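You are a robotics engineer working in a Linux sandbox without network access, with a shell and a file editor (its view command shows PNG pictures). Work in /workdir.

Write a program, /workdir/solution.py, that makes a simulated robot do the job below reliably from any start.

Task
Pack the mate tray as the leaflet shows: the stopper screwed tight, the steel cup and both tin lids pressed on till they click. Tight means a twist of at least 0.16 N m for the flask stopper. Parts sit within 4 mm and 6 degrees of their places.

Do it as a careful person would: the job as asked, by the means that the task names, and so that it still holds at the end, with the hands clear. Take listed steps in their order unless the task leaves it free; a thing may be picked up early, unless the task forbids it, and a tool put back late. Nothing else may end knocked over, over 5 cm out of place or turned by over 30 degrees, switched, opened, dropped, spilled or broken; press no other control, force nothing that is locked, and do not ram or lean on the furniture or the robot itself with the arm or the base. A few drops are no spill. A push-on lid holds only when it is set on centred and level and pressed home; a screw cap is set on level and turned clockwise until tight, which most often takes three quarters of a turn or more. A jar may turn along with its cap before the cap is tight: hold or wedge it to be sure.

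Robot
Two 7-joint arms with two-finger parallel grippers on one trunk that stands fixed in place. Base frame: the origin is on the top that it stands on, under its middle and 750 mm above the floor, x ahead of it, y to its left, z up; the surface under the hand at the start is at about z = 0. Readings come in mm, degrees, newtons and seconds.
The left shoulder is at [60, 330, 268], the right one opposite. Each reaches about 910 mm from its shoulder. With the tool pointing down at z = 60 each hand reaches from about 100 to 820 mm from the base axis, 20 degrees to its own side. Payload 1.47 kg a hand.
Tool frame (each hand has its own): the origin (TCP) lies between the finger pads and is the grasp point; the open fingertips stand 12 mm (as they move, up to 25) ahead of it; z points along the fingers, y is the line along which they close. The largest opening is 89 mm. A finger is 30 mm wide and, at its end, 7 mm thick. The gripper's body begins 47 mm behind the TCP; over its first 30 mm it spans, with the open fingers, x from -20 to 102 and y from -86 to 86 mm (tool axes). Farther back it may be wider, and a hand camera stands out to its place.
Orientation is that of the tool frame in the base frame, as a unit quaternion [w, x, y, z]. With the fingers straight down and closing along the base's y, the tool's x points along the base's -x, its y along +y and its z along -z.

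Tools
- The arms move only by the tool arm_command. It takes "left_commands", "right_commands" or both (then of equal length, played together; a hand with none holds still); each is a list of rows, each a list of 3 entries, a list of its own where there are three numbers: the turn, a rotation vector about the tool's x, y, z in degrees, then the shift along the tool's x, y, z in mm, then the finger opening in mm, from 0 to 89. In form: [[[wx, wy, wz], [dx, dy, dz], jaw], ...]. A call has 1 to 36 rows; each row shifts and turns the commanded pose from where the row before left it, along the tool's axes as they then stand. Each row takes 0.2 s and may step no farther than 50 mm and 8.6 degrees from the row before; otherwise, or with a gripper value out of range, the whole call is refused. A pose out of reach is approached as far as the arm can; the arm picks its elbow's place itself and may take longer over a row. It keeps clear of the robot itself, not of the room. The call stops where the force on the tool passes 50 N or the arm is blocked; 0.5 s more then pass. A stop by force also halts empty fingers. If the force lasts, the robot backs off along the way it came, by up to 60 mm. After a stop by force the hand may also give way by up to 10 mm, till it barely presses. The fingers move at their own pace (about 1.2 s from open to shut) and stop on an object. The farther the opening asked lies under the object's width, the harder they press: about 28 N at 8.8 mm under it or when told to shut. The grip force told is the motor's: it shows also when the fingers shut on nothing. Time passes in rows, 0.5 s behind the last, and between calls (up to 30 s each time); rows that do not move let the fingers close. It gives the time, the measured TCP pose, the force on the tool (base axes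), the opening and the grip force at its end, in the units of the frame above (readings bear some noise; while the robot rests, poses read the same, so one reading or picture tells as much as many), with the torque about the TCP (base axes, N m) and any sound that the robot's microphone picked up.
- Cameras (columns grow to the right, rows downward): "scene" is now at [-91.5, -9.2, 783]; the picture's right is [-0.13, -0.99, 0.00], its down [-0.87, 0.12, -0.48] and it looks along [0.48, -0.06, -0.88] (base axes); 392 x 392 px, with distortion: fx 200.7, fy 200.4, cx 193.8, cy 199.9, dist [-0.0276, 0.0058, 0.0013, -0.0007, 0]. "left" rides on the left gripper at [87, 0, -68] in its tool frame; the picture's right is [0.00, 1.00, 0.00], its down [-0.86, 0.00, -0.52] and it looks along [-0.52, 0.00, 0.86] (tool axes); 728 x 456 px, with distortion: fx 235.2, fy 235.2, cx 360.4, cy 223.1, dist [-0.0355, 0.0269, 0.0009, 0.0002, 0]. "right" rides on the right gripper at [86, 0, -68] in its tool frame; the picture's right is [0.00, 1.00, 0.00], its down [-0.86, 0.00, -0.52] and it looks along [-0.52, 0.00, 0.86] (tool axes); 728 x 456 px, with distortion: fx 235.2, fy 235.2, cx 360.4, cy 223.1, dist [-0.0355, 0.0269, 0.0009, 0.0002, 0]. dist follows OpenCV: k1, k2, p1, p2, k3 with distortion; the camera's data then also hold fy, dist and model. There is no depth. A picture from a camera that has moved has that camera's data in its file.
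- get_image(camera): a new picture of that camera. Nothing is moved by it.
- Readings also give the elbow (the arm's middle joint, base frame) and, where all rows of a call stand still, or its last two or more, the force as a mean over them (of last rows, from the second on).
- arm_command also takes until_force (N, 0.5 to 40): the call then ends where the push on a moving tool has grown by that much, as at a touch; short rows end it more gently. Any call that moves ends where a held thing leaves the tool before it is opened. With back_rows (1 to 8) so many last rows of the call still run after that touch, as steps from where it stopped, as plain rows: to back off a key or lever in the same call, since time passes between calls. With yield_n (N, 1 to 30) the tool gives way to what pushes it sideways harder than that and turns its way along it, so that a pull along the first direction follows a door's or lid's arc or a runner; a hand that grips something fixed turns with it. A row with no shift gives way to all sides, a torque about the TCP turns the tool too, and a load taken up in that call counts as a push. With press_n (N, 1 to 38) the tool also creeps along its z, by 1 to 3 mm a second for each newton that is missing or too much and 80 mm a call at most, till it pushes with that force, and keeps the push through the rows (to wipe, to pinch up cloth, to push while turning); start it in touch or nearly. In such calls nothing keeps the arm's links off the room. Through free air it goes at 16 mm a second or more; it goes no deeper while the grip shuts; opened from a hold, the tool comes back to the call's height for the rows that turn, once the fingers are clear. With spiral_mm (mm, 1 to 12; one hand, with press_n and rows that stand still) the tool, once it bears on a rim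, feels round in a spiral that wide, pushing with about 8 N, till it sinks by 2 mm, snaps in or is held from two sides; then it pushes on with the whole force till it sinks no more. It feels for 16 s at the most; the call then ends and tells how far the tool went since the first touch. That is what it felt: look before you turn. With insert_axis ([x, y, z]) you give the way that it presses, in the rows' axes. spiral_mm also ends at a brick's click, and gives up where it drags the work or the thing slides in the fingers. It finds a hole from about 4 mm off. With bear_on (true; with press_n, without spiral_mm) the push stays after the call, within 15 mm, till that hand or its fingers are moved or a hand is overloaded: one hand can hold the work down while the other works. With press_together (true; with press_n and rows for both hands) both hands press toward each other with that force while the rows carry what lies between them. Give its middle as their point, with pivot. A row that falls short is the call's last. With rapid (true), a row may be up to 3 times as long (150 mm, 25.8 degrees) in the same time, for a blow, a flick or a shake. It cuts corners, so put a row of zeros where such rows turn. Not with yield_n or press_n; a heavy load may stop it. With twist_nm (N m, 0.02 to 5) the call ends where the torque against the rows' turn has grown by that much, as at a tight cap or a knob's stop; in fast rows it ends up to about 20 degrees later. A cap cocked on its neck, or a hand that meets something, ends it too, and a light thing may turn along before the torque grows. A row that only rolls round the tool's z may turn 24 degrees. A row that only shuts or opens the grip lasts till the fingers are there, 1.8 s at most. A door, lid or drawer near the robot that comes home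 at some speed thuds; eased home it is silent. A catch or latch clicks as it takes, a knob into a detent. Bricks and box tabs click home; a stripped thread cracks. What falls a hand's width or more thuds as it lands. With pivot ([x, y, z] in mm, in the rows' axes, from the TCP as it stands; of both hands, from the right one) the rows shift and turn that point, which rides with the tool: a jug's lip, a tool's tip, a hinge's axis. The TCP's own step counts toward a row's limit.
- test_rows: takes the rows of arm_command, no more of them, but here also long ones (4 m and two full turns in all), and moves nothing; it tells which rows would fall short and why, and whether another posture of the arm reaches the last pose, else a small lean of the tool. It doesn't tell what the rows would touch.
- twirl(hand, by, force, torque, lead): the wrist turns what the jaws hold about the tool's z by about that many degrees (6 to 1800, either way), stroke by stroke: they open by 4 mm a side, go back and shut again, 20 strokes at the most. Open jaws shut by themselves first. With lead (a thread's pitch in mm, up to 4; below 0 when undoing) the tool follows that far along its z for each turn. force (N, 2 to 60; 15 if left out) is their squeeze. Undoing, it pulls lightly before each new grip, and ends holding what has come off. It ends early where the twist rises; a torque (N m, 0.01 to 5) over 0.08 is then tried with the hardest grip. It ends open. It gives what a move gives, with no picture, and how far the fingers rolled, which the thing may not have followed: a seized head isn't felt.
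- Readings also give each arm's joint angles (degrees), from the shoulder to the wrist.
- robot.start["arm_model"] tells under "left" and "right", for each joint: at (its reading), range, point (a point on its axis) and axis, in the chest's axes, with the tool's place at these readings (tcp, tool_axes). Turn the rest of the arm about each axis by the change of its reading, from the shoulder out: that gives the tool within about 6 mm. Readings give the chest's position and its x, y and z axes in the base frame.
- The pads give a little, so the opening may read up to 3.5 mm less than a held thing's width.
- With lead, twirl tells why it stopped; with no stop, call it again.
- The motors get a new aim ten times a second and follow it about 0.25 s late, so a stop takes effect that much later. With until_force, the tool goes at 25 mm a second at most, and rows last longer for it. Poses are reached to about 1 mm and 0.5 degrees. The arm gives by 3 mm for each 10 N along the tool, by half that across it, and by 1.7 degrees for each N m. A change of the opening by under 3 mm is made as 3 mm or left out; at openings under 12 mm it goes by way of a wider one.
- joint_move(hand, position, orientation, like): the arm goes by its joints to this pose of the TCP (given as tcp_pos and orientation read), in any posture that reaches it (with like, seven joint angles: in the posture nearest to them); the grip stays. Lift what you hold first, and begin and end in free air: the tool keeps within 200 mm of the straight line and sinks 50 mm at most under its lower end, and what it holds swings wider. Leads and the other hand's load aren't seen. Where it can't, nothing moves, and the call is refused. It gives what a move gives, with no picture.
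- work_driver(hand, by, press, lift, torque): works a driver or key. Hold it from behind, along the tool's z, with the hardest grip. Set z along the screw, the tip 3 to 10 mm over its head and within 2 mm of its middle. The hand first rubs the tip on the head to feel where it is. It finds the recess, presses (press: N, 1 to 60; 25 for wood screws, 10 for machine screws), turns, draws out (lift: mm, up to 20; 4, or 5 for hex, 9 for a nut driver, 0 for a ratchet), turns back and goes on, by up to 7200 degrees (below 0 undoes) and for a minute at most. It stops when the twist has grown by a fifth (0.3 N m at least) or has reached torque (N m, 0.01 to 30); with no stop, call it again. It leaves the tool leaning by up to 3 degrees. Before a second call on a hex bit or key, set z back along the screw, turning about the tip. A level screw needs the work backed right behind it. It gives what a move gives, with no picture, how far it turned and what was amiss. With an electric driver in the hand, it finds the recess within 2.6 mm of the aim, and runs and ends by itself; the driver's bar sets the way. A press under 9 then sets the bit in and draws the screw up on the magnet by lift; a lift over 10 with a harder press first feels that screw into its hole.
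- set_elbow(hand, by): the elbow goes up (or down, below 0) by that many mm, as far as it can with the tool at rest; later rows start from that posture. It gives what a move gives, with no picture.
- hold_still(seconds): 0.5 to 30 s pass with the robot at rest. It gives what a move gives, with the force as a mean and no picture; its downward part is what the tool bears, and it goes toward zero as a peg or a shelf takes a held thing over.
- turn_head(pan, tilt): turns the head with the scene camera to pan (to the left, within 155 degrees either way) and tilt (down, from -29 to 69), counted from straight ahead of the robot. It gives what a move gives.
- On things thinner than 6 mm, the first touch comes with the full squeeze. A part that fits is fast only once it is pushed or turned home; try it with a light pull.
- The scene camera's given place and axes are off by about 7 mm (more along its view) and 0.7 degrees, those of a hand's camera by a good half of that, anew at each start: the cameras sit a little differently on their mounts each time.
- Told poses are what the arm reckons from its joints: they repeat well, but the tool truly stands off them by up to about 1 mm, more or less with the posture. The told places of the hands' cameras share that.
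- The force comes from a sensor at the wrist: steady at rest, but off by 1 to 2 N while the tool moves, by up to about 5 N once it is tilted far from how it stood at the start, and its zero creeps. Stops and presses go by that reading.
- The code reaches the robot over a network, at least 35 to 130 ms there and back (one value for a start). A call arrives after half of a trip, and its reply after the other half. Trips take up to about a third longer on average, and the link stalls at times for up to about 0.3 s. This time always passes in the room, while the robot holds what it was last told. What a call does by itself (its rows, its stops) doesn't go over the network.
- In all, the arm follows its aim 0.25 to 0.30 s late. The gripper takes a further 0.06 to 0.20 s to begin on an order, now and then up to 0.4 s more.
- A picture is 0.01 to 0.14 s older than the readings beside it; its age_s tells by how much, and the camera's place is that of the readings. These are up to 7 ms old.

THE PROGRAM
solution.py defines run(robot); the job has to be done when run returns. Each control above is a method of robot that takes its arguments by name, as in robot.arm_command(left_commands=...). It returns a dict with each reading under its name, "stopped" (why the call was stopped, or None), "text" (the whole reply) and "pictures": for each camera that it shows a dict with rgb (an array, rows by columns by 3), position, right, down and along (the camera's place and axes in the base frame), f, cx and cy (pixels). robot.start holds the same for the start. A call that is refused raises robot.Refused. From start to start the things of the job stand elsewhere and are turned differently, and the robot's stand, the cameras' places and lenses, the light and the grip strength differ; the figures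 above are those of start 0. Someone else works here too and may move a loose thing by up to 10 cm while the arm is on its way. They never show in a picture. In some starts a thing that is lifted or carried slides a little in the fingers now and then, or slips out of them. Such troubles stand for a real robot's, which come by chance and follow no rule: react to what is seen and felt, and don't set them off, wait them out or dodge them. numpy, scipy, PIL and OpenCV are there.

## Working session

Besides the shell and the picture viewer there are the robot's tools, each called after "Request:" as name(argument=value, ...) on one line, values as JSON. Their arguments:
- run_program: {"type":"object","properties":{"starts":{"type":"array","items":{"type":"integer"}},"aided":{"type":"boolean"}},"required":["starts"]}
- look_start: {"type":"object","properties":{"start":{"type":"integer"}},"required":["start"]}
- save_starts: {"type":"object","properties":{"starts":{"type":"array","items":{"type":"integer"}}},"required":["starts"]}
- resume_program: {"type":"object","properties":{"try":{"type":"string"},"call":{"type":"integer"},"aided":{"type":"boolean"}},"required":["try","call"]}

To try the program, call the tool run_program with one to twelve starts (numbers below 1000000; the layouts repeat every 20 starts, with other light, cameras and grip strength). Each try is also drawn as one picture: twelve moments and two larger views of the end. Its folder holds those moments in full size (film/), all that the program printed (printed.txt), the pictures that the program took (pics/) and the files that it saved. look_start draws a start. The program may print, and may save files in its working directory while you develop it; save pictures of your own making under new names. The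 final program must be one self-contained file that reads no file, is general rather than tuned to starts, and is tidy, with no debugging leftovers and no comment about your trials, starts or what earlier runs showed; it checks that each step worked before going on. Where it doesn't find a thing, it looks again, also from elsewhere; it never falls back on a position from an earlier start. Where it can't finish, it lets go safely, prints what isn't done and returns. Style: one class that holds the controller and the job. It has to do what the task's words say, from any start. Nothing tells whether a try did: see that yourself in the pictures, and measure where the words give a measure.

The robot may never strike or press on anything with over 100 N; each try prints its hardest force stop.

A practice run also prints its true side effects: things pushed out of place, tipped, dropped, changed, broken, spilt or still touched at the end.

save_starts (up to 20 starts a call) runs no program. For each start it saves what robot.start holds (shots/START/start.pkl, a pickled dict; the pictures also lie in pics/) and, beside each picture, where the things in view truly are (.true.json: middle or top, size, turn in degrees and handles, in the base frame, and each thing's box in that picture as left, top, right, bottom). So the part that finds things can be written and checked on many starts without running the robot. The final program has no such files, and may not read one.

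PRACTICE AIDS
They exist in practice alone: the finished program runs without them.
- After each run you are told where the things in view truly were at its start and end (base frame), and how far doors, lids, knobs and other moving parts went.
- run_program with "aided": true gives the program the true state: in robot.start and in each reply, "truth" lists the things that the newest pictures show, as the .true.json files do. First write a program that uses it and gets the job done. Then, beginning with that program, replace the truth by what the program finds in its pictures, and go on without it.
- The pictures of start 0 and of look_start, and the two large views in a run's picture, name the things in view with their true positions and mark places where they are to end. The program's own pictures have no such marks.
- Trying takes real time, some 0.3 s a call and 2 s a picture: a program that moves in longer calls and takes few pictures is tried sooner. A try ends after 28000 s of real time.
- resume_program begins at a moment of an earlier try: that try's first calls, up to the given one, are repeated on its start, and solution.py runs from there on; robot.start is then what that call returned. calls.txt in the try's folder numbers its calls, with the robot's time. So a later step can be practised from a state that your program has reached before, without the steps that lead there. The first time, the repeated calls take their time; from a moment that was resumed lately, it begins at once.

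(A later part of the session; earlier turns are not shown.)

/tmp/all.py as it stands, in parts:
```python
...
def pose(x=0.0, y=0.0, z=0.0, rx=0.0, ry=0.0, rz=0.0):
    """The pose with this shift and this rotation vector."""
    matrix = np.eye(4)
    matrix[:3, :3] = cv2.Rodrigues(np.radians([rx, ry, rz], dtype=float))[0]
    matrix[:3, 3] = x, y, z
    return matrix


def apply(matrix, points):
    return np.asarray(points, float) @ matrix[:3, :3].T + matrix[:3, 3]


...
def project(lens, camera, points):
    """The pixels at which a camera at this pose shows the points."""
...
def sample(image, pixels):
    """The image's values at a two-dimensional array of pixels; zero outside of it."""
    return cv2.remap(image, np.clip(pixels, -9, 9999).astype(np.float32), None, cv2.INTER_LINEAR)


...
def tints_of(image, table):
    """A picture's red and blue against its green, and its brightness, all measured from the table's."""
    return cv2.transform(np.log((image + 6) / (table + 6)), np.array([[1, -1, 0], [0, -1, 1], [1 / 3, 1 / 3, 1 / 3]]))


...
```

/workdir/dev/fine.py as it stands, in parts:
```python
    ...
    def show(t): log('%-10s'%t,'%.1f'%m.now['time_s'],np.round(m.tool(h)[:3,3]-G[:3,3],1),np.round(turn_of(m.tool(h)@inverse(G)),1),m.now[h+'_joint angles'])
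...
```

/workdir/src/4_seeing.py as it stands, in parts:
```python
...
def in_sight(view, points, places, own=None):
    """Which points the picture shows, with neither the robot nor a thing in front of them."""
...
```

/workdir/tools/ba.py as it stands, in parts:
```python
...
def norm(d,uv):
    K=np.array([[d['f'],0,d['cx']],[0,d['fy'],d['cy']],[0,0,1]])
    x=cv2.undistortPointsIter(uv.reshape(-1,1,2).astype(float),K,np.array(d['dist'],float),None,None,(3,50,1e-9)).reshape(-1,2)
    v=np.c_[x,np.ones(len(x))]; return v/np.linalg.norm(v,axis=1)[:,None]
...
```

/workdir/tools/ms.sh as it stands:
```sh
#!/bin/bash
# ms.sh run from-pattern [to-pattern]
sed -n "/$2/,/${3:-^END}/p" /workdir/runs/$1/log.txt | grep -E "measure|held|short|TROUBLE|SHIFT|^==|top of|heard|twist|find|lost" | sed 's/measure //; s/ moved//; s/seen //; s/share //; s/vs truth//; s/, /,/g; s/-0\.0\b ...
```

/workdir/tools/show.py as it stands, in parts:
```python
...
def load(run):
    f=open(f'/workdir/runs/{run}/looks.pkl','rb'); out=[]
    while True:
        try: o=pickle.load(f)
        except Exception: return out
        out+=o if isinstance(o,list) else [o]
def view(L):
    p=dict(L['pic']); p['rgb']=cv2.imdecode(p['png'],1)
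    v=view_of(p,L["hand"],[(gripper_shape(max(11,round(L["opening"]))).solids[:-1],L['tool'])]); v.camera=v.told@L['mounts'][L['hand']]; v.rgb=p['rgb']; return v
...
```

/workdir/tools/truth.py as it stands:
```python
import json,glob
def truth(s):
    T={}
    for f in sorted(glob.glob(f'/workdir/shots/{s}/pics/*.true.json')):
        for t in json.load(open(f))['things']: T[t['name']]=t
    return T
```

```bash
cd /workdir; diff /tmp/src_029/6_robot.py src/6_robot.py; diff /tmp/src_029/7_job.py src/7_job.py; for r in runs/029_start*; do echo $r $(grep -a "short by" $r/log.txt | awk '{printf "%s%s:%s ", substr($4,1,2),substr($5,1,1),$3}'); done
```

```text
226c226
<         gripper = gripper_shape(round(self.now[f"{hand}_opening"]))
---
>         gripper = gripper_shape(max(round(self.now[f"{hand}_opening"]), 11))
271c271,272
<     def fit_held(self, view, slack):
---
>     def measure_held(self, view, spans=(0, 1, 10, 0, 12, 0)):
>         """Measures how the held part sits between the fingers, where it may slide down or tip; tells if that worked."""
273,282c274,278
<         pivot, sag = tool @ pose(z=12), 0 if "divider" in name else slack
<         spans = (3 + 5 * slack, 0 if sag else 1.5, 10 * sag, 0, 2 + 14 * sag, 0)
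<         places[name] = best_shift([view], name, places, pivot, lattice(spans, (0.5 + sag / 2, 0.5, 1, 1, 1 + slack, 1)))
<         seen, share = fit_edges([view], places, {name: (pivot, (1.5, 0.7, sag, 0.2, 1, 0.1))})[name]
<         return inverse(tool) @ places[name], seen, share
< 
<     def measure_held(self, view):
<         """Measures how the held part, which may have slid, sits between the fingers; tells whether that worked."""
<         kept, slid = self.fit_held(view, 0), self.fit_held(view, 1)
<         seat, seen, share = slid if slid[2] > kept[2] + 0.15 else kept
---
>         pads = tool @ pose(z=finger_reach(self.held.width) - 8)
>         pivot = upright(pads @ DOWN, pads[:3, 3])
>         places[name] = best_shift([view], name, places, pivot, lattice(spans, (0.5, 0.5, 1, 1, 1, 1)))
>         leeway = np.where(spans, (1.5, 0.7, 1, 1, 1, 1), (0.3, 0.3, 0, 0.3, 0.2, 0.1))
>         _, share = fit_edges([view], places, {name: (pivot, leeway)})[name]
284c280
<             self.held.pose = seat
---
>             self.held.pose = inverse(tool) @ places[name]
runs/029_start62 pad:0.1 bld:0.4 goT:-0.0 sut:0.5 yet:30.9 yet:30.9 yet:30.9 yet:30.7 yet:30.8 yet:30.6 yet:30.9 yet:30.8 yet:30.7 yet:30.7 yet:30.6 yet:30.4 yet:30.8 yet:0.0 sul:1.6 yel:2.2 flT:1.1 stT:7.7 cuT:1.6 brT:-0.2 stT:0.0
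runs/029_start63 pad:0.2 bld:32.1 bld:0.3 goT:-0.0 sut:0.7 yet:0.3 sul:2.9 yel:1.5 flT:-0.0 stT:6.2 cuT:2.1 brT:2.3 stT:-0.3
runs/029_start64 pad:0.1
runs/029_start65 pad:-0.1 bld:34.6 bld:33.7 bld:32.7 bld:-0.1 goT:-0.0 sut:-0.0 yet:-0.1 sul:1.3 yel:1.5 flT:-0.0 stT:7.8 cuT:1.6 brT:-0.1 stT:-0.1
runs/029_start66 pad:-0.1 bld:0.0 goT:0.1 sut:0.2 yet:0.2 sul:1.4 yel:8.8 yel:8.9 yel:2.4 flT:-0.1 stT:7.0 cuT:2.0 brT:-0.0 stT:-0.1
runs/029_start67 pad:0.0 bld:32.9 bld:0.1 goT:0.1 sut:0.2 yet:0.0 sul:4.0 yel:1.6 flT:0.4 stT:6.9 cuT:1.8 brT:-0.2 stT:0.3
runs/029_start68 pad:0.4 bld:0.1 goT:0.1 sut:0.2 yet:0.1 sul:1.1 yel:8.6 yel:8.5 yel:2.6 flT:0.0 stT:7.0 cuT:1.3 brT:-0.1 stT:0.2
runs/029_start69 pad:0.3 bld:0.1 goT:0.4 sut:0.5 yet:0.0 sul:1.3 yel:2.0 flT:-0.1 stT:6.8 cuT:1.8 brT:0.1 stT:-0.1
runs/029_start70 pad:-0.4 bld:31.1 bld:12.1 bld:29.3 bld:40.9 bld:31.1 bld:29.8 bld:28.8 bld:6.4 bld:4.3 bld:-0.2 goT:0.1 sut:0.1 yet:-0.0 sul:1.2 yel:1.6 flT:0.3 stT:7.2 cuT:2.0 brT:-0.1 stF:23.6 stF:21.0 stF:24.5 stF:26.9 stF:26.8 stF:27.6 stF:25.8 stF:25.7 stF:28.0 stF:30.3 stF:43.3 stF:42.6 stF:27.5 stF:40.1 stT:5.6
runs/029_start71 pad:0.1 bld:-0.3 goT:-0.3 sut:1.1 yet:0.1 sul:1.3 yel:9.1 yel:8.5 yel:1.1 flT:-0.1 stT:7.5 cuT:1.6 brT:0.1 stT:-0.3
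runs/029_start72 pad:32.7 pad:33.1 pad:0.1 bld:0.8 goT:-0.1 sut:0.1 yet:-0.0 sul:1.5 yel:5.4 yel:5.6 yel:1.6 flT:1.0 stT:6.8 cuT:1.8 brT:-0.1 stT:-0.1
runs/029_start73 pad:0.2 bld:0.0 goT:-0.1 sut:0.2 yet:-0.1 sul:4.0 yel:8.7 yel:8.0 yel:1.3 flT:0.7 stT:9.2 cuT:1.8 brT:-0.1 stT:1.1
```

```bash
cd /workdir; W=130 tools/ms.sh 029_start70 "== blue" "== gourd"; grep -a SLIDE runs/029_*/log.txt | cut -c10-100; W=130 tools/ms.sh 029_start66 "== yerba lid" "== flask"
```

```text
== blue divider 200.5
  blue divider look 25 [0.3,-0.3,0,0,0,0.1] 399 0.92  ([-0.3,-0.4,0],0)
  blue divider look 26 [0,0.2,0,0,0,0.1] 128 0.96  ([-0.1,-0.5,0],0)
  blue divider look 27 [0,-0.4,0,0,0,0] 120 0.99  ([-0.6,-0.4,0],0)
  blue divider look 28 [0,-0.2,0,0,0,0] 118 1.00  ([-0.8,-0.4,0],0)
  held0 blue divider look 29 [-2.2,0.8,0,0.1,-2.3,0] 50 0.88  ([-3.2,-0.6,0.1],0)
  held1 blue divider look 29 [-5.7,0.7,0,0.1,-2.1,0] 48 0.88  ([-6.7,-0.4,0.1],0)
  tray look 29 [0.5,0,0,0,0,-0.1] 390 0.88  ([-0.8,-0.5,0],0)
  held0 blue divider look 30 [1.8,0.1,-0.1,0,-0.3,0] 52 0.90  ([-0.6,-0.8,2.7],0)
  held1 blue divider look 30 [1.8,0.1,-0.1,0,-0.3,0] 52 0.90  ([-0.6,-0.8,2.7],0)
  tray look 30 [0.2,0.5,0,0,0,0.1] 320 0.96  ([-0.4,-0.7,0],0)
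  short by 31.1 blue divider False [0.01,0.03,0.01]
  held0 blue divider look 31 [0.1,0.2,0,0,0,0] 52 0.90  ([-0.7,-0.3,4.2],0)
  held1 blue divider look 31 [0.1,0.2,0,0,0,0] 52 0.90  ([-0.7,-0.3,4.2],0)
  tray look 31 [-0.9,1.0,0,0,0,-0.2] 321 0.96  ([-0.3,-0.8,0],0)
  short by 12.1 blue divider False [-0.04,0.05,0.1]
  held0 blue divider look 32 [0.4,-0.2,0,0,-1.4,0] 52 0.92  ([-0.8,-0.5,3.9],0)
  held1 blue divider look 32 [0.4,-0.2,0,0,-1.4,0] 52 0.92  ([-0.8,-0.5,3.9],0)
  tray look 32 [-0.6,-1.0,0,0,0,0.2] 324 0.92  ([-1.3,-0.1,0],0)
  short by 29.3 blue divider False [0.01,0.02,-0.03]
  held0 blue divider look 33 [0.5,-0.2,0,0,-0.3,0] 52 0.92  ([-0.2,-0.3,2.1],'tilt 0/4')
  held1 blue divider look 33 [-0.9,-0.2,0,0,-1.6,0] 52 0.81  ([-2.0,-0.2,2.5],'tilt 2/4')
  tray look 33 [-0.6,1.4,0,0,0,-0.2] 324 0.92  ([0.1,-0.6,0],0)
  short by 40.9 blue divider False [-0.02,0.06,-0.01]
  held0 blue divider look 34 [-1.3,0.1,0,0,-1.6,0] 52 0.85  ([-1.7,0,2.2],'tilt 2/4')
  held1 blue divider look 34 [-1.3,0.1,0,0,-1.6,0] 52 0.85  ([-1.7,0,2.2],'tilt 2/4')
  tray look 34 [0,0,0,0,0,0] 324 0.95  ([0.1,-0.6,0],0)
  short by 31.1 blue divider False [-0.04,-0.04,0.07]
  held0 blue divider look 35 [0.2,-0.2,0,0,-1.4,0] 52 0.85  ([-2.6,-0.2,2.7],'tilt 1/6')
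  held1 blue divider look 35 [0.2,-0.2,0,0,-1.4,0] 52 0.85  ([-2.6,-0.2,2.7],'tilt 1/6')
  tray look 35 [-0.2,-0.4,0,0,0,0] 319 0.91  ([-0.2,-0.4,0],0)
  short by 29.8 blue divider False [0.01,0.01,0.02]
  held0 blue divider look 36 [0.2,0.4,0,0,-1.4,0] 52 0.85  ([-2.4,-0.2,3.5],'tilt 1/8')
  held1 blue divider look 36 [0.2,0.4,0,0,-1.4,0] 52 0.85  ([-2.4,-0.2,3.5],'tilt 1/8')
  tray look 36 [0.1,-0.1,0,0,0,0] 323 0.89  ([-0.3,-0.5,0],0)
  short by 28.8 blue divider False [-0.03,-0.02,0.02]
TROUBLE blue divider the blue divider doesn't go into the tray
  tray look 39 [-0.1,0.5,0,0,0,-0.1] 1056 0.94  ([0.2,-0.4,0],0)
  flask look 39 [-0.7,-0.2,0,0,0,0] 233 0.61  ([-1.4,0.5,0],0)
  sugar tin look 39 [0.8,-2.1,0,0,0,1.7] 357 0.44  ([0.8,-1.2,0],1)
  yerba tin look 39 [-0.2,0.3,0,0,0,1.1] 350 0.55  ([-0.1,-0.3,0],1)
  gourd look 39 [-0.8,1.6,0,0,0,0] 0 0.00  ([-1.6,1.8,0],0)
  block look 39 [0.3,0.3,0,0,0,0.2] 163 0.92  ([-0.5,-0.3,0],0)
  stand look 39 [0.1,-0.2,0,0,0,0.2] 597 0.79  ([-0.2,-0.4,0],0)
  sugar lid look 39 [0.4,-0.2,0,0,0,0] 100 0.66  ([-0.6,-0.8,0],0)
  yerba lid look 39 [0.3,-0.7,0,0,0,0] 135 0.70  ([-1.0,-0.9,0],0)
  stopper look 39 [0.3,-0.2,0,0,0,0] 172 0.87  ([-0.4,-0.3,0],0)
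  cup look 39 [0.9,-0.5,0,0,0,0] 207 0.70  ([0.3,-0.5,0],0)
  held0 blue divider look 40 [-1.9,-0.8,0,0.1,1.1,0] 50 0.74  ([-0.1,-5.1,2.1],'tilt 1/9')
  held1 blue divider look 40 [-1.5,-0.8,0,0.1,-1.5,0] 50 0.78  ([-0.1,-5.6,3.2],'tilt 2/9')
  stand look 40 [-1.0,-0.2,0,0,0,0] 394 0.79  ([-0.2,0.6,0],0)
  held0 blue divider look 41 [3.3,0.1,-0.1,0,2.7,0] 52 0.90  ([-0.2,-0.5,1.5],'tilt 3/8')
  held1 blue divider look 41 [6.2,0.1,0.1,0.1,-2.5,0] 54 0.93  ([-0.1,0.7,4.1],'tilt 2/8')
  stand look 41 [1.3,0.4,0,0,0,-0.3] 211 0.72  ([0,-0.7,0],0)
  short by 6.4 blue divider False [-0.08,0.06,-0.01]
  held0 blue divider look 42 [-3.6,-0.1,0.2,0.1,1.1,0] 50 0.92  ([-0.2,-3.2,1.1],'tilt 1/5')
  held1 blue divider look 42 [-3.5,-0.1,0.1,0.1,1.5,0] 50 0.92  ([-0.2,-3.0,1.0],'tilt 2/5')
  stand look 42 [0,-0.3,0,0,0,-0.2] 241 0.76  ([-0.3,-0.7,0],-1)
  short by 4.3 blue divider True [-0.13,0.05,-0.01]
  blue divider look 45 [0.3,-0.1,0,0,0,0.1] 400 0.89  ([-0.3,0.3,0],-1)
  blue divider look 46 [0,-0.1,0,0,0,0.1] 128 0.96  ([-0.2,0.3,0],0)
  blue divider look 47 [0,0.1,0,0,0,-0.1] 120 0.97  ([-0.3,0.3,0],-1)
  blue divider look 48 [0,0.3,0,0,0,0] 118 0.91  ([-0.5,0.3,0],0)
   #240 426.4 arm_c l 5  [259.4,62.3,119.2] F [0.4,0,0.2] Tz 0 o 0 stopped in row 5 (left hand): the held thing left the tool  
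TROUBLE blue divider the left hand fell short: stopped in row 5 (left hand): the held thing left the tool; the commanded pose is n
  tray look 51 [-0.1,-0.8,0,0,0,0.1] 644 0.90  ([-0.6,-0.2,0],0)
  flask look 51 [0.9,-0.4,0,0,0,0] 550 0.75  ([-0.6,0.1,0],0)
  sugar tin look 51 [-1.2,0.9,0,0,0,-0.7] 582 0.61  ([-0.7,-1.3,0],0)
  yerba tin look 51 [0.8,0.8,0,0,0,-1.5] 522 0.50  ([-0.4,-1.4,0],0)
  gourd look 51 [0.2,-0.5,0,0,0,0] 356 0.59  ([-0.6,-0.3,0],0)
  block look 51 [0.8,-1.6,0,0,0,-1.5] 0 0.00  ([-2.0,-1.3,0],-2)
  stand look 51 [-0.2,-0.7,0,0,0,0.1] 1392 0.68  ([-1.0,-0.4,0],0)
  sugar lid look 51 [-0.1,-2.0,0,0,0,0] 44 0.95  ([-0.7,-2.7,0],0)
  yerba lid look 51 [0,0.1,0,0,0,0] 115 0.75  ([-1.0,-0.8,0],0)
  stopper look 51 [0,-0.7,0,0,0,0] 203 0.74  ([-0.4,-1.0,0],0)
  cup look 51 [-1.0,0.5,0,0,0,0] 143 0.66  ([-0.7,0.1,0],0)
  find blue divider fallen look 51 [('0.70 0.88',([-0.4,0,45.3],0)),('0.69 0.91',([0,-0.5,-0.7],0)),('0.63 0.61',([0.7,10.1,45.5],
  blue divider look 54 [0.2,0.5,0,0,0,0] 415 0.94  ([-0.5,-0.3,-0.7],0)
  blue divider look 55 [0,-0.2,0,0,0,-0.1] 102 0.98  ([-0.3,-0.3,-0.7],0)
  blue divider look 56 [0,-0.3,0,0,0,0] 98 0.98  ([0,-0.3,-0.7],0)
  blue divider look 57 [0,-0.1,0,0,0,0] 90 0.97  ([0.1,-0.3,-0.7],0)
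  held0 blue divider look 58 [-0.9,-0.1,0,0,-1.1,0] 54 0.96  ([-1.8,-0.1,-0.8],0)
  held1 blue divider look 58 [-0.9,-0.1,0,0,-1.1,0] 54 0.96  ([-1.8,-0.1,-0.8],0)
  tray look 58 [-0.2,0.2,0,0,0,0] 369 0.91  ([-0.4,-0.1,0],0)
  held0 blue divider look 59 [0.6,-0.1,0,0,0.9,0] 54 0.98  ([0.5,0.2,1.3],0)
  held1 blue divider look 59 [0.6,-0.1,0,0,0.9,0] 54 0.98  ([0.5,0.2,1.3],0)
  tray look 59 [0.1,0,0,0,0,0] 355 0.97  ([-0.4,-0.2,0],0)
  short by -0.2 blue divider True [0.01,0,0]
  blue divider look 60 [0,0.2,0,0,0,0.1] 94 0.91  ([-0.9,0,0],0)
== gourd 517.6
start63/log.txt:  SLIDE brush [0.9 1.1 3.2] tilt 0 call 471
start70/log.txt:  SLIDE blue divider [-0.4 -3.1 -0.1] tilt 3 call 241
start70/log.txt:  SLIDE straw [ 3.   1.1 -1.1] tilt 5 call 684
start70/log.txt:  SLIDE straw [ 2.5 -0.2 -0.3] tilt 7 call 707
start70/log.txt:  SLIDE straw [ 2.9 -0.1 -1.2] tilt 7 call 738
start70/log.txt:  SLIDE straw [164.1 -81.2 236.4] tilt 90 call 786
start70/log.txt:  SLIDE straw [ -2.4   1.6 125.3] tilt 90 call 841
start70/log.txt:  SLIDE straw [ 92.5 -26.2  -2.2] tilt 90 call 842
start70/log.txt:  SLIDE straw [  -7.1   -0.3 -139.2] tilt 90 call 845
start70/log.txt:  SLIDE straw [ 0.1  1.2 -4.7] tilt 90 call 848
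start70/log.txt:  SLIDE straw [-0.4 -0.4 -3.5] tilt 90 call 850
start70/log.txt:  SLIDE straw [ 0.4 -0.   3. ] tilt 90 call 851
start70/log.txt:  SLIDE straw [-0.6  0.7  8.5] tilt 90 call 853
start70/log.txt:  SLIDE straw [ 0.5 -1.3 -9.1] tilt 90 call 856
start70/log.txt:  SLIDE straw [  1.7   0.6 -35.3] tilt 90 call 857
start73/log.txt:  SLIDE sugar lid [ 0.1 -0.5  2.8] tilt 0 call 254
start73/log.txt:  SLIDE stopper [0.6 0.4 2.7] tilt 0 call 377
== yerba lid 560.4
  yerba lid look 64 [-0.8,2.0,0,0,0,0] 112 0.54  ([-1.3,0,0],0)
  yerba lid look 65 [0,-1.2,0,0,0,0] 111 0.50  ([-1.3,-1.2,0],0)
  yerba lid look 66 [0.3,0.2,0,0,0,0] 80 0.81  ([-1.0,-1.0,0],0)
  held0 yerba lid look 67 [0.2,1.2,0,0,-0.6,0] 79 0.76  ([-0.9,-1.0,0.5],0)
  held1 yerba lid look 67 [0.4,1.2,-0.4,0,-0.4,0] 79 0.76  ([-0.7,-1.3,0.9],0)
  yerba tin look 67 [-0.4,-0.6,0,0,0,1.2] 219 0.76  ([-0.6,-1.4,0],0)
  held0 yerba lid look 68 [-0.3,0.5,0,0,1.4,0] 77 0.65  ([-1.0,-1.7,0],0)
  held1 yerba lid look 68 [0.3,0.4,-1.0,0,1.4,0] 77 0.68  ([-0.6,-2.1,1.0],0)
  yerba tin look 68 [-0.2,0,0,0,0,0.2] 103 0.62  ([-0.6,-1.6,0],0)
  short by 8.8 yerba lid False [0.02,0.02,0]
  held0 yerba lid look 69 [0.2,0,0,-0.1,-1.6,0] 77 0.70  ([-1.4,-1.0,0.8],0)
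  held1 yerba lid look 69 [5.5,-0.1,2.9,0,-13.2,0] 76 0.66  ([-1.5,-0.6,-1.5],0)
  yerba tin look 69 [0.6,0.6,0,0,0,0.2] 109 0.61  ([-1.1,-1.0,0],0)
  short by 8.9 yerba lid False [-0.01,0.06,0]
  held0 yerba lid look 70 [-0.1,-0.1,0,-0.1,-1.2,0] 76 0.63  ([-1.3,-0.6,1.2],0)
  held1 yerba lid look 70 [6.0,-0.1,1.4,0,-16.4,0] 73 0.63  ([-2.2,0.3,0.9],0)
  yerba tin look 70 [-0.3,-0.4,0,0,0,-0.1] 98 0.68  ([-0.7,-1.4,0],0)
  short by 2.4 yerba lid True [0,0.02,0]
  yerba lid look 71 [-1.7,0.9,0,0,0,0] 80 0.81  ([-2.3,-0.3,-1.0],0)
  top of yerba lid 1.7
   #353 637.2 arm_c r 2  [344.8,-254.5,137.4] F [-0.3,0.7,17.5] Tz 0 o 0  {'heard': 'snap'} 
== flask 639.4
```

```bash
cd /workdir; grep -a "left the tool" runs/02*/log.txt | grep -v TROUBLE | sed 's/runs.//; s/.log.txt//; s/F .*Tz//; s/stopped in//; s/the held thing left the tool//' | cut -c1-130; grep -a "TROUBLE" runs/02[0289]*/log.txt | sed 's/runs.//; s/.log.txt:TROUBLE//' | cut -c1-110 | uniq | head -70
```

```text
020_start21:   #180 275.6 joint l   [461.8, 579.3, 296.8]  -0.01 o 0.0 stopped (left hand):  {'heard': 'thud, thud'} [-30, -1, -2,
020_start21:RuntimeError: the left arm was stopped: stopped (left hand): ; the commanded pose is now the measured one
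020_start24:   #92 152.6 arm_c l 4  [403.0, 293.4, 243.7]  -0.02 o 0.0  row 4 (left hand):   
020_start26:   #127 197.8 joint r   [52.6, -729.9, 322.8]  -0.02 o 0.0 stopped (right hand):  {'heard': 'thud'} [-87, -15, -4, 117
020_start26:RuntimeError: the right arm was stopped: stopped (right hand): ; the commanded pose is now the measured one
022_start33:   #311 524.7 arm_c r 5  [480.7, -225.4, 140.2]  0.03 o 40.3  row 5 (right hand):   
029_start64:   #112 225.5 arm_c l 5  [404.8, 293.5, 118.9]  0.01 o 0.0  row 5 (left hand):   
029_start68:   #188 372.9 arm_c r 5  [355.5, -294.4, 133.8]  0.0 o 21.1  row 5 (right hand):   
029_start68:   #360 650.1 arm_c l 5  [477.6, 8.6, 189.5]  0.02 o 28.8  row 5 (left hand):   
029_start70:   #240 426.4 arm_c l 5  [259.4, 62.3, 119.2]  0.0 o 0.0  row 5 (left hand):   
029_start70:   #786 1333.0 joint r   [322.0, -287.2, 307.5]  0.0 o 0.0 stopped (right hand):  {'heard': 'thud'} [0, -35, 3, 134, 7
029_start73:   #440 812.0 arm_c l 5  [540.8, 252.6, 87.0]  0.01 o 23.7  row 5 (left hand):   
020_start20 sugar lid the sugar lid stuck 9 mm over its place
020_start20 sugar lid the sugar lid stuck 10 mm over its place
020_start20 sugar lid the sugar lid stuck 11 mm over its place
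020_start21 pale divider the pale divider stuck 32 mm over its place
020_start21 pale divider the pale divider stuck 33 mm over its place
020_start21 blue divider the blue divider stuck 34 mm over its place
020_start21 blue divider the blue divider stuck 33 mm over its place
020_start21 blue divider the blue divider stuck 34 mm over its place
020_start21 blue divider the blue divider stuck 33 mm over its place
020_start22 pale divider the pale divider stuck 35 mm over its place
020_start22 pale divider the pale divider stuck 34 mm over its place
020_start22 pale divider the pale divider stuck 35 mm over its place
020_start22 pale divider the pale divider stuck 36 mm over its place
020_start23 pale divider the pale divider stuck 36 mm over its place
020_start23 pale divider the pale divider stuck 38 mm over its place
020_start23 blue divider the blue divider stuck 34 mm over its place
020_start23 blue divider the blue divider stuck 37 mm over its place
020_start23 blue divider the blue divider stuck 33 mm over its place
020_start23 blue divider the blue divider stuck 35 mm over its place
020_start24 blue divider the left hand fell short: stopped in row 4 (left hand): the held thing left the tool;
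020_start25 blue divider the blue divider stuck 27 mm over its place
020_start25 blue divider the blue divider stuck 35 mm over its place
020_start25 blue divider the blue divider stuck 34 mm over its place
020_start25 blue divider the blue divider stuck 32 mm over its place
020_start26 pale divider the pale divider stuck 37 mm over its place
020_start26 pale divider the pale divider stuck 36 mm over its place
020_start26 pale divider the pale divider stuck 34 mm over its place
020_start27 blue divider the blue divider stuck 32 mm over its place
020_start27 blue divider the blue divider stuck 33 mm over its place
020_start28 sugar lid the sugar lid stuck 9 mm over its place
020_start29 pale divider joint_move was refused: it found no way there; nothing moved
020_start29 pale divider the pale divider stuck 30 mm over its place
020_start29 pale divider the pale divider stuck 13 mm over its place
020_start29 blue divider the blue divider can't be put in as it is held
020_start30 sugar tin the sugar tin isn't where it was expected
020_start31 blue divider the blue divider stuck 38 mm over its place
020_start31 blue divider the blue divider stuck 37 mm over its place
020_start31 blue divider the blue divider stuck 33 mm over its place
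020_start31 blue divider the blue divider stuck 37 mm over its place
022_start32 pale divider the pale divider doesn't go into the tray
022_start32 pale divider the pale divider isn't where it was expected
022_start33 blue divider the blue divider doesn't go into the tray
022_start33 yerba tin the right hand fell short: stopped in row 5 (right hand): the held thing left the tool; 
022_start35 blue divider the blue divider doesn't go into the tray
022_start35 yerba lid the left hand fell short: None
022_start35 yerba lid joint_move was refused: it found no way there; nothing moved
022_start36 pale divider the right hand fell short: None
022_start36 yerba lid the yerba lid isn't where it was expected
022_start37 pale divider the pale divider can't be put in as it is held
022_start38 blue divider the blue divider doesn't go into the tray
022_start38 cup the cup isn't where it was expected
022_start39 blue divider the blue divider doesn't go into the tray
022_start39 blue divider the blue divider can't be put in as it is held
022_start41 pale divider the pale divider doesn't go into the tray
022_start41 pale divider the right hand fell short: None
022_start42 pale divider the pale divider doesn't go into the tray
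022_start42 pale divider the pale divider isn't where it was expected
022_start43 pale divider the pale divider doesn't go into the tray
022_start43 blue divider the blue divider doesn't go into the tray
022_start43 straw the straw doesn't go into the tray
022_start46 blue divider the blue divider doesn't go into the tray
022_start46 blue divider joint_move was refused: it found no way there; nothing moved
029_start62 yerba tin the yerba tin isn't where it was expected
029_start62 yerba tin the yerba tin doesn't go into the tray
029_start62 yerba tin the yerba tin isn't where it was expected
029_start64 blue divider the left hand fell short: stopped in row 5 (left hand): the held thing left the tool;
029_start64 blue divider neither hand can fetch the blue divider
029_start66 gourd the gourd isn't where it was expected
029_start68 sugar tin the right hand fell short: stopped in row 5 (right hand): the held thing left the tool; 
029_start68 flask the left hand fell short: stopped in row 5 (left hand): the held thing left the tool; the co
```

```bash
cd /workdir; cat tools/base.py tools/mont.py; cat > /tmp/a.py <<'E'
exec(open('/workdir/tools/show.py').read())
Ls=load('029_start70'); print(len(Ls))
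ims=[]
for i in range(138,min(len(Ls),152)):
    L=Ls[i]; t=L['truth'].get('steel straw'); v=view(L)
    uv=project(v.lens,v.camera,np.array([t['centre']]))[0]; print(i,L['step'],L['hand'],t['centre'],t['tilt'],t['yaw'],np.round(uv))
    if t['tilt']>80 and 60<uv[0]<668 and 60<uv[1]<396 and len(ims)<4:
        x,y=int(np.clip(uv[0],90,638)),int(np.clip(uv[1],90,366)); ims.append(cv2.resize(v.rgb[y-90:y+90,x-90:x+90,::-1],None,fx=2.5,fy=2.5,interpolation=cv2.INTER_CUBIC))
print(t)
cv2.imwrite('v/a.png',np.hstack(ims))
E
python /tmp/a.py
```

```text
import sys,pickle,glob,time; sys.path.insert(0,'/workdir/tools')
open('/tmp/all.py','w').write(''.join(open(f).read() for f in sorted(glob.glob('/workdir/src/[0-9]*.py')))); exec(compile(''.join(open(f).read() for f in sorted(glob.glob('/workdir/src/[0-9]*.py'))),'/tmp/all.py','exec'))
from truth import truth
from mont import mont,lab
NAMES={'mate tray':'tray','small gourd':'gourd','small yerba tin':'yerba tin','small sugar tin':'sugar tin','small flask':'flask','steel straw':'straw','straw brush':'brush','yerba tin lid':'yerba lid','sugar tin lid':'sugar lid','flask stopper':'stopper','steel cup':'cup','drilled block':'block','divider stand':'stand','cracker box':'carton'}
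def poses(things):
    out={}
    for t in things:
        T=pose(*t['centre'][:2],t['foot_top_z'][0],0,0,t['yaw']); n=NAMES.get(t['name'],t['name'])
        out[n]=T@pose(0,1) if n=='straw' else T
    return out
import cv2,numpy as np
def mont(ims,cols,name,scale=1):
    h=max(i.shape[0] for i in ims); w=max(i.shape[1] for i in ims)
    out=np.zeros((h*((len(ims)+cols-1)//cols),w*cols,3),np.uint8)
    for k,i in enumerate(ims): out[k//cols*h:k//cols*h+i.shape[0],k%cols*w:k%cols*w+i.shape[1]]=i
    if scale!=1: out=cv2.resize(out,None,fx=scale,fy=scale,interpolation=cv2.INTER_AREA if scale<1 else cv2.INTER_CUBIC)
    cv2.imwrite('/workdir/v/'+name+'.png',out)
def lab(im,t):
    im=np.ascontiguousarray(im); cv2.putText(im,str(t),(4,16),0,.55,(0,255,255),1,cv2.LINE_AA); return im
173
138 straw right [467.0, -273.0, 7.0] 90 -103.0 [350.  26.]
139 straw right [467.0, -273.0, 7.0] 90 -103.0 [282. 217.]
140 straw right [467.0, -273.0, 7.0] 90 -103.0 [448. 206.]
141 straw left [467.0, -273.0, 7.0] 90 -103.0 [263. 390.]
142 straw left [467.0, -273.0, 7.0] 90 -103.0 [398. 365.]
143 straw left [467.0, -273.0, 7.0] 90 -103.0 [529. 263.]
144 straw left [467.0, -273.0, 7.0] 90 -103.0 [633. -12.]
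145 straw right [467.0, -273.0, 7.0] 90 -103.0 [ -34. -285.]
146 straw right [467.0, -273.0, 7.0] 90 -103.0 [332.  18.]
147 straw right [467.0, -273.0, 7.0] 90 -103.0 [400. 201.]
148 straw right [467.0, -273.0, 7.0] 90 -103.0 [366. 292.]
149 straw right [467.0, -273.0, 7.0] 90 -103.0 [277. 133.]
150 straw right [467.0, -273.0, 7.0] 90 -103.0 [266. 142.]
151 straw right [467.0, -273.0, 7.0] 90 -103.0 [239. 166.]
{'name': 'steel straw', 'centre': [467.0, -273.0, 7.0], 'size': [12.0, 14.0, 159.0], 'yaw': -103.0, 'tilt': 90, 'foot_top_z': [-2.0, 15.0]}
```

View /workdir/v/a.png

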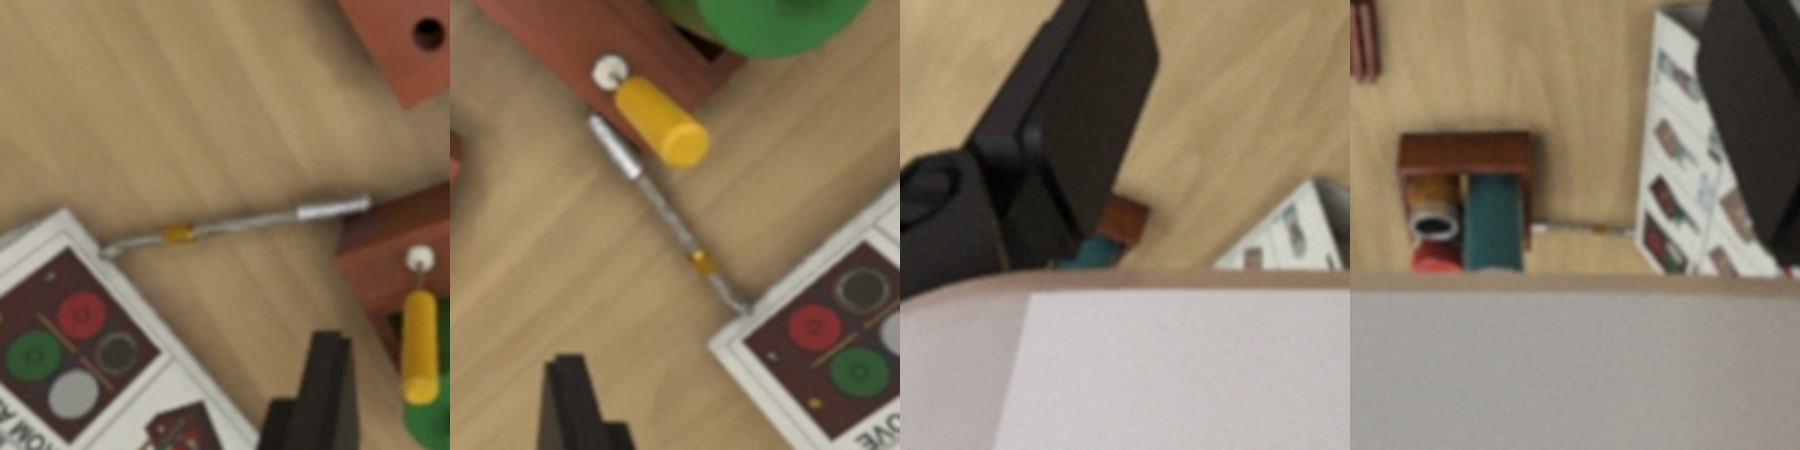

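```bash
cd /workdir; cat > /tmp/a.py <<'E'
exec(open('/workdir/tools/show.py').read())
import collections
# tints of straw bulb/tube/collar and brush foot while held or standing
D=collections.defaultdict(list)
for r in sorted(glob.glob('/workdir/runs/029_*')):
    run=r.split('/')[-1]; Ls=load(run)
    for i,L in enumerate(Ls):
        if not L['tables'] or len(L['tables'])<2: continue
        v=None
        for n,segs in (('straw',{'bulb':(8,34),'tube':(48,95),'collar':(106,116)}),('brush',{'foot':(35,40),'bristle':(80,120)})):
            t=L['truth'].get({'straw':'steel straw','brush':'straw brush'}[n])
            if not t or (L['held'] and L['held']['name']==n): continue
            if t['tilt']>80 and n=='straw':
                if i not in (139,140,147,148,149): continue
                best=None
                T=pose(*t['centre'])@pose(rz=-103+90)@pose(ry=90)@pose(z=-79.5)
                T2=pose(*t['centre'])@pose(rz=-103)@pose(ry=90)@pose(z=-79.5)
                v=v or view(L); ti=tints_of(v.image,L['tables'][L['hand']])
                for a in range(-180,180,2):
                    T=pose(*t['centre'])@pose(rz=a)@pose(ry=90)@pose(z=-79.5)
                    uv=project(v.lens,v.camera,apply(T,[(0,0,z) for z in (10,20,30,108,114)]))
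                    x=sample(ti,uv[None])[0]; s=x[:3,1].mean()-x[3:,1].mean()
                    if best is None or s>best[0]: best=s,a,T
                T=best[2]
                for k,(a,b) in segs.items():
                    uv=project(v.lens,v.camera,apply(T,[(0,0,z) for z in np.linspace(a,b,8)])); x=sample(ti,uv[None])[0]
                    print(i,best[1],k,np.round(x.mean(0),2),np.round(x.std(0),2))
            elif t['tilt']<2 and n in L['places'] and L['step'] in('survey','pale divider','blue divider','gourd','flask') and i%2==0:
                v=v or view(L); T=L['places'][n]
                if np.linalg.norm(v.camera[:3,3]-T[:3,3])>420: continue
                ti=tints_of(v.image,L['tables'][L['hand']])
                for k,(a,b) in segs.items():
                    if k=='bulb': a,b=36,40
                    P=apply(T,[(0,0,z) for z in np.linspace(a,b,4)]); s=in_sight(v,P,{o:p for o,p in L['places'].items() if o!=n})
                    if s.any(): D[k]+=list(sample(ti,project(v.lens,v.camera,P[s])[None])[0])
for k,x in D.items(): print(k,len(x),np.round(np.percentile(x,[15,50,85],axis=0).T,2).tolist())
E
python /tmp/a.py
```

```text
139 -14 bulb [-0.14  0.24  0.16] [0.01 0.   0.08]
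139 -14 tube [-0.09  0.14 -0.07] [0.01 0.02 0.06]
139 -14 collar [ 0.12 -0.7  -0.46] [0.02 0.12 0.04]
140 -12 bulb [-0.17  0.26  0.46] [0.   0.   0.05]
140 -12 tube [-0.1   0.13 -0.02] [0.01 0.01 0.05]
140 -12 collar [ 0.11 -0.7  -0.41] [0.02 0.09 0.06]
147 -14 bulb [ 0.06  0.15 -0.06] [0.19 0.08 0.25]
147 -14 tube [-0.09  0.13 -0.01] [0.01 0.02 0.05]
147 -14 collar [ 0.1  -0.57 -0.38] [0.01 0.13 0.03]
148 -178 bulb [-0.1   0.12 -0.06] [0. 0. 0.]
148 -178 tube [-0.13  0.05 -0.13] [0.08 0.1  0.09]
148 -178 collar [-0.65 -0.35 -0.48] [0.04 0.02 0.03]
149 -12 bulb [-0.14  0.24  0.27] [0.01 0.   0.05]
149 -12 tube [-0.11  0.16  0.08] [0.01 0.02 0.06]
149 -12 collar [ 0.12 -0.73 -0.34] [0.01 0.1  0.01]
bulb 220 [[-0.15, -0.05, 0.29], [-0.03, 0.2, 0.27], [-0.78, -0.28, 0.15]]
tube 189 [[0.0, 0.1, 0.28], [-0.1, -0.05, 0.04], [-0.69, -0.44, -0.29]]
collar 139 [[0.02, 0.13, 0.28], [-1.14, -0.76, -0.11], [-0.86, -0.6, -0.13]]
foot 106 [[-0.15, -0.14, -0.11], [0.13, 0.16, 0.18], [-0.08, 0.23, 0.34]]
bristle 96 [[0.09, 0.12, 0.15], [-1.18, -1.06, -0.75], [-0.73, -0.47, -0.34]]
```

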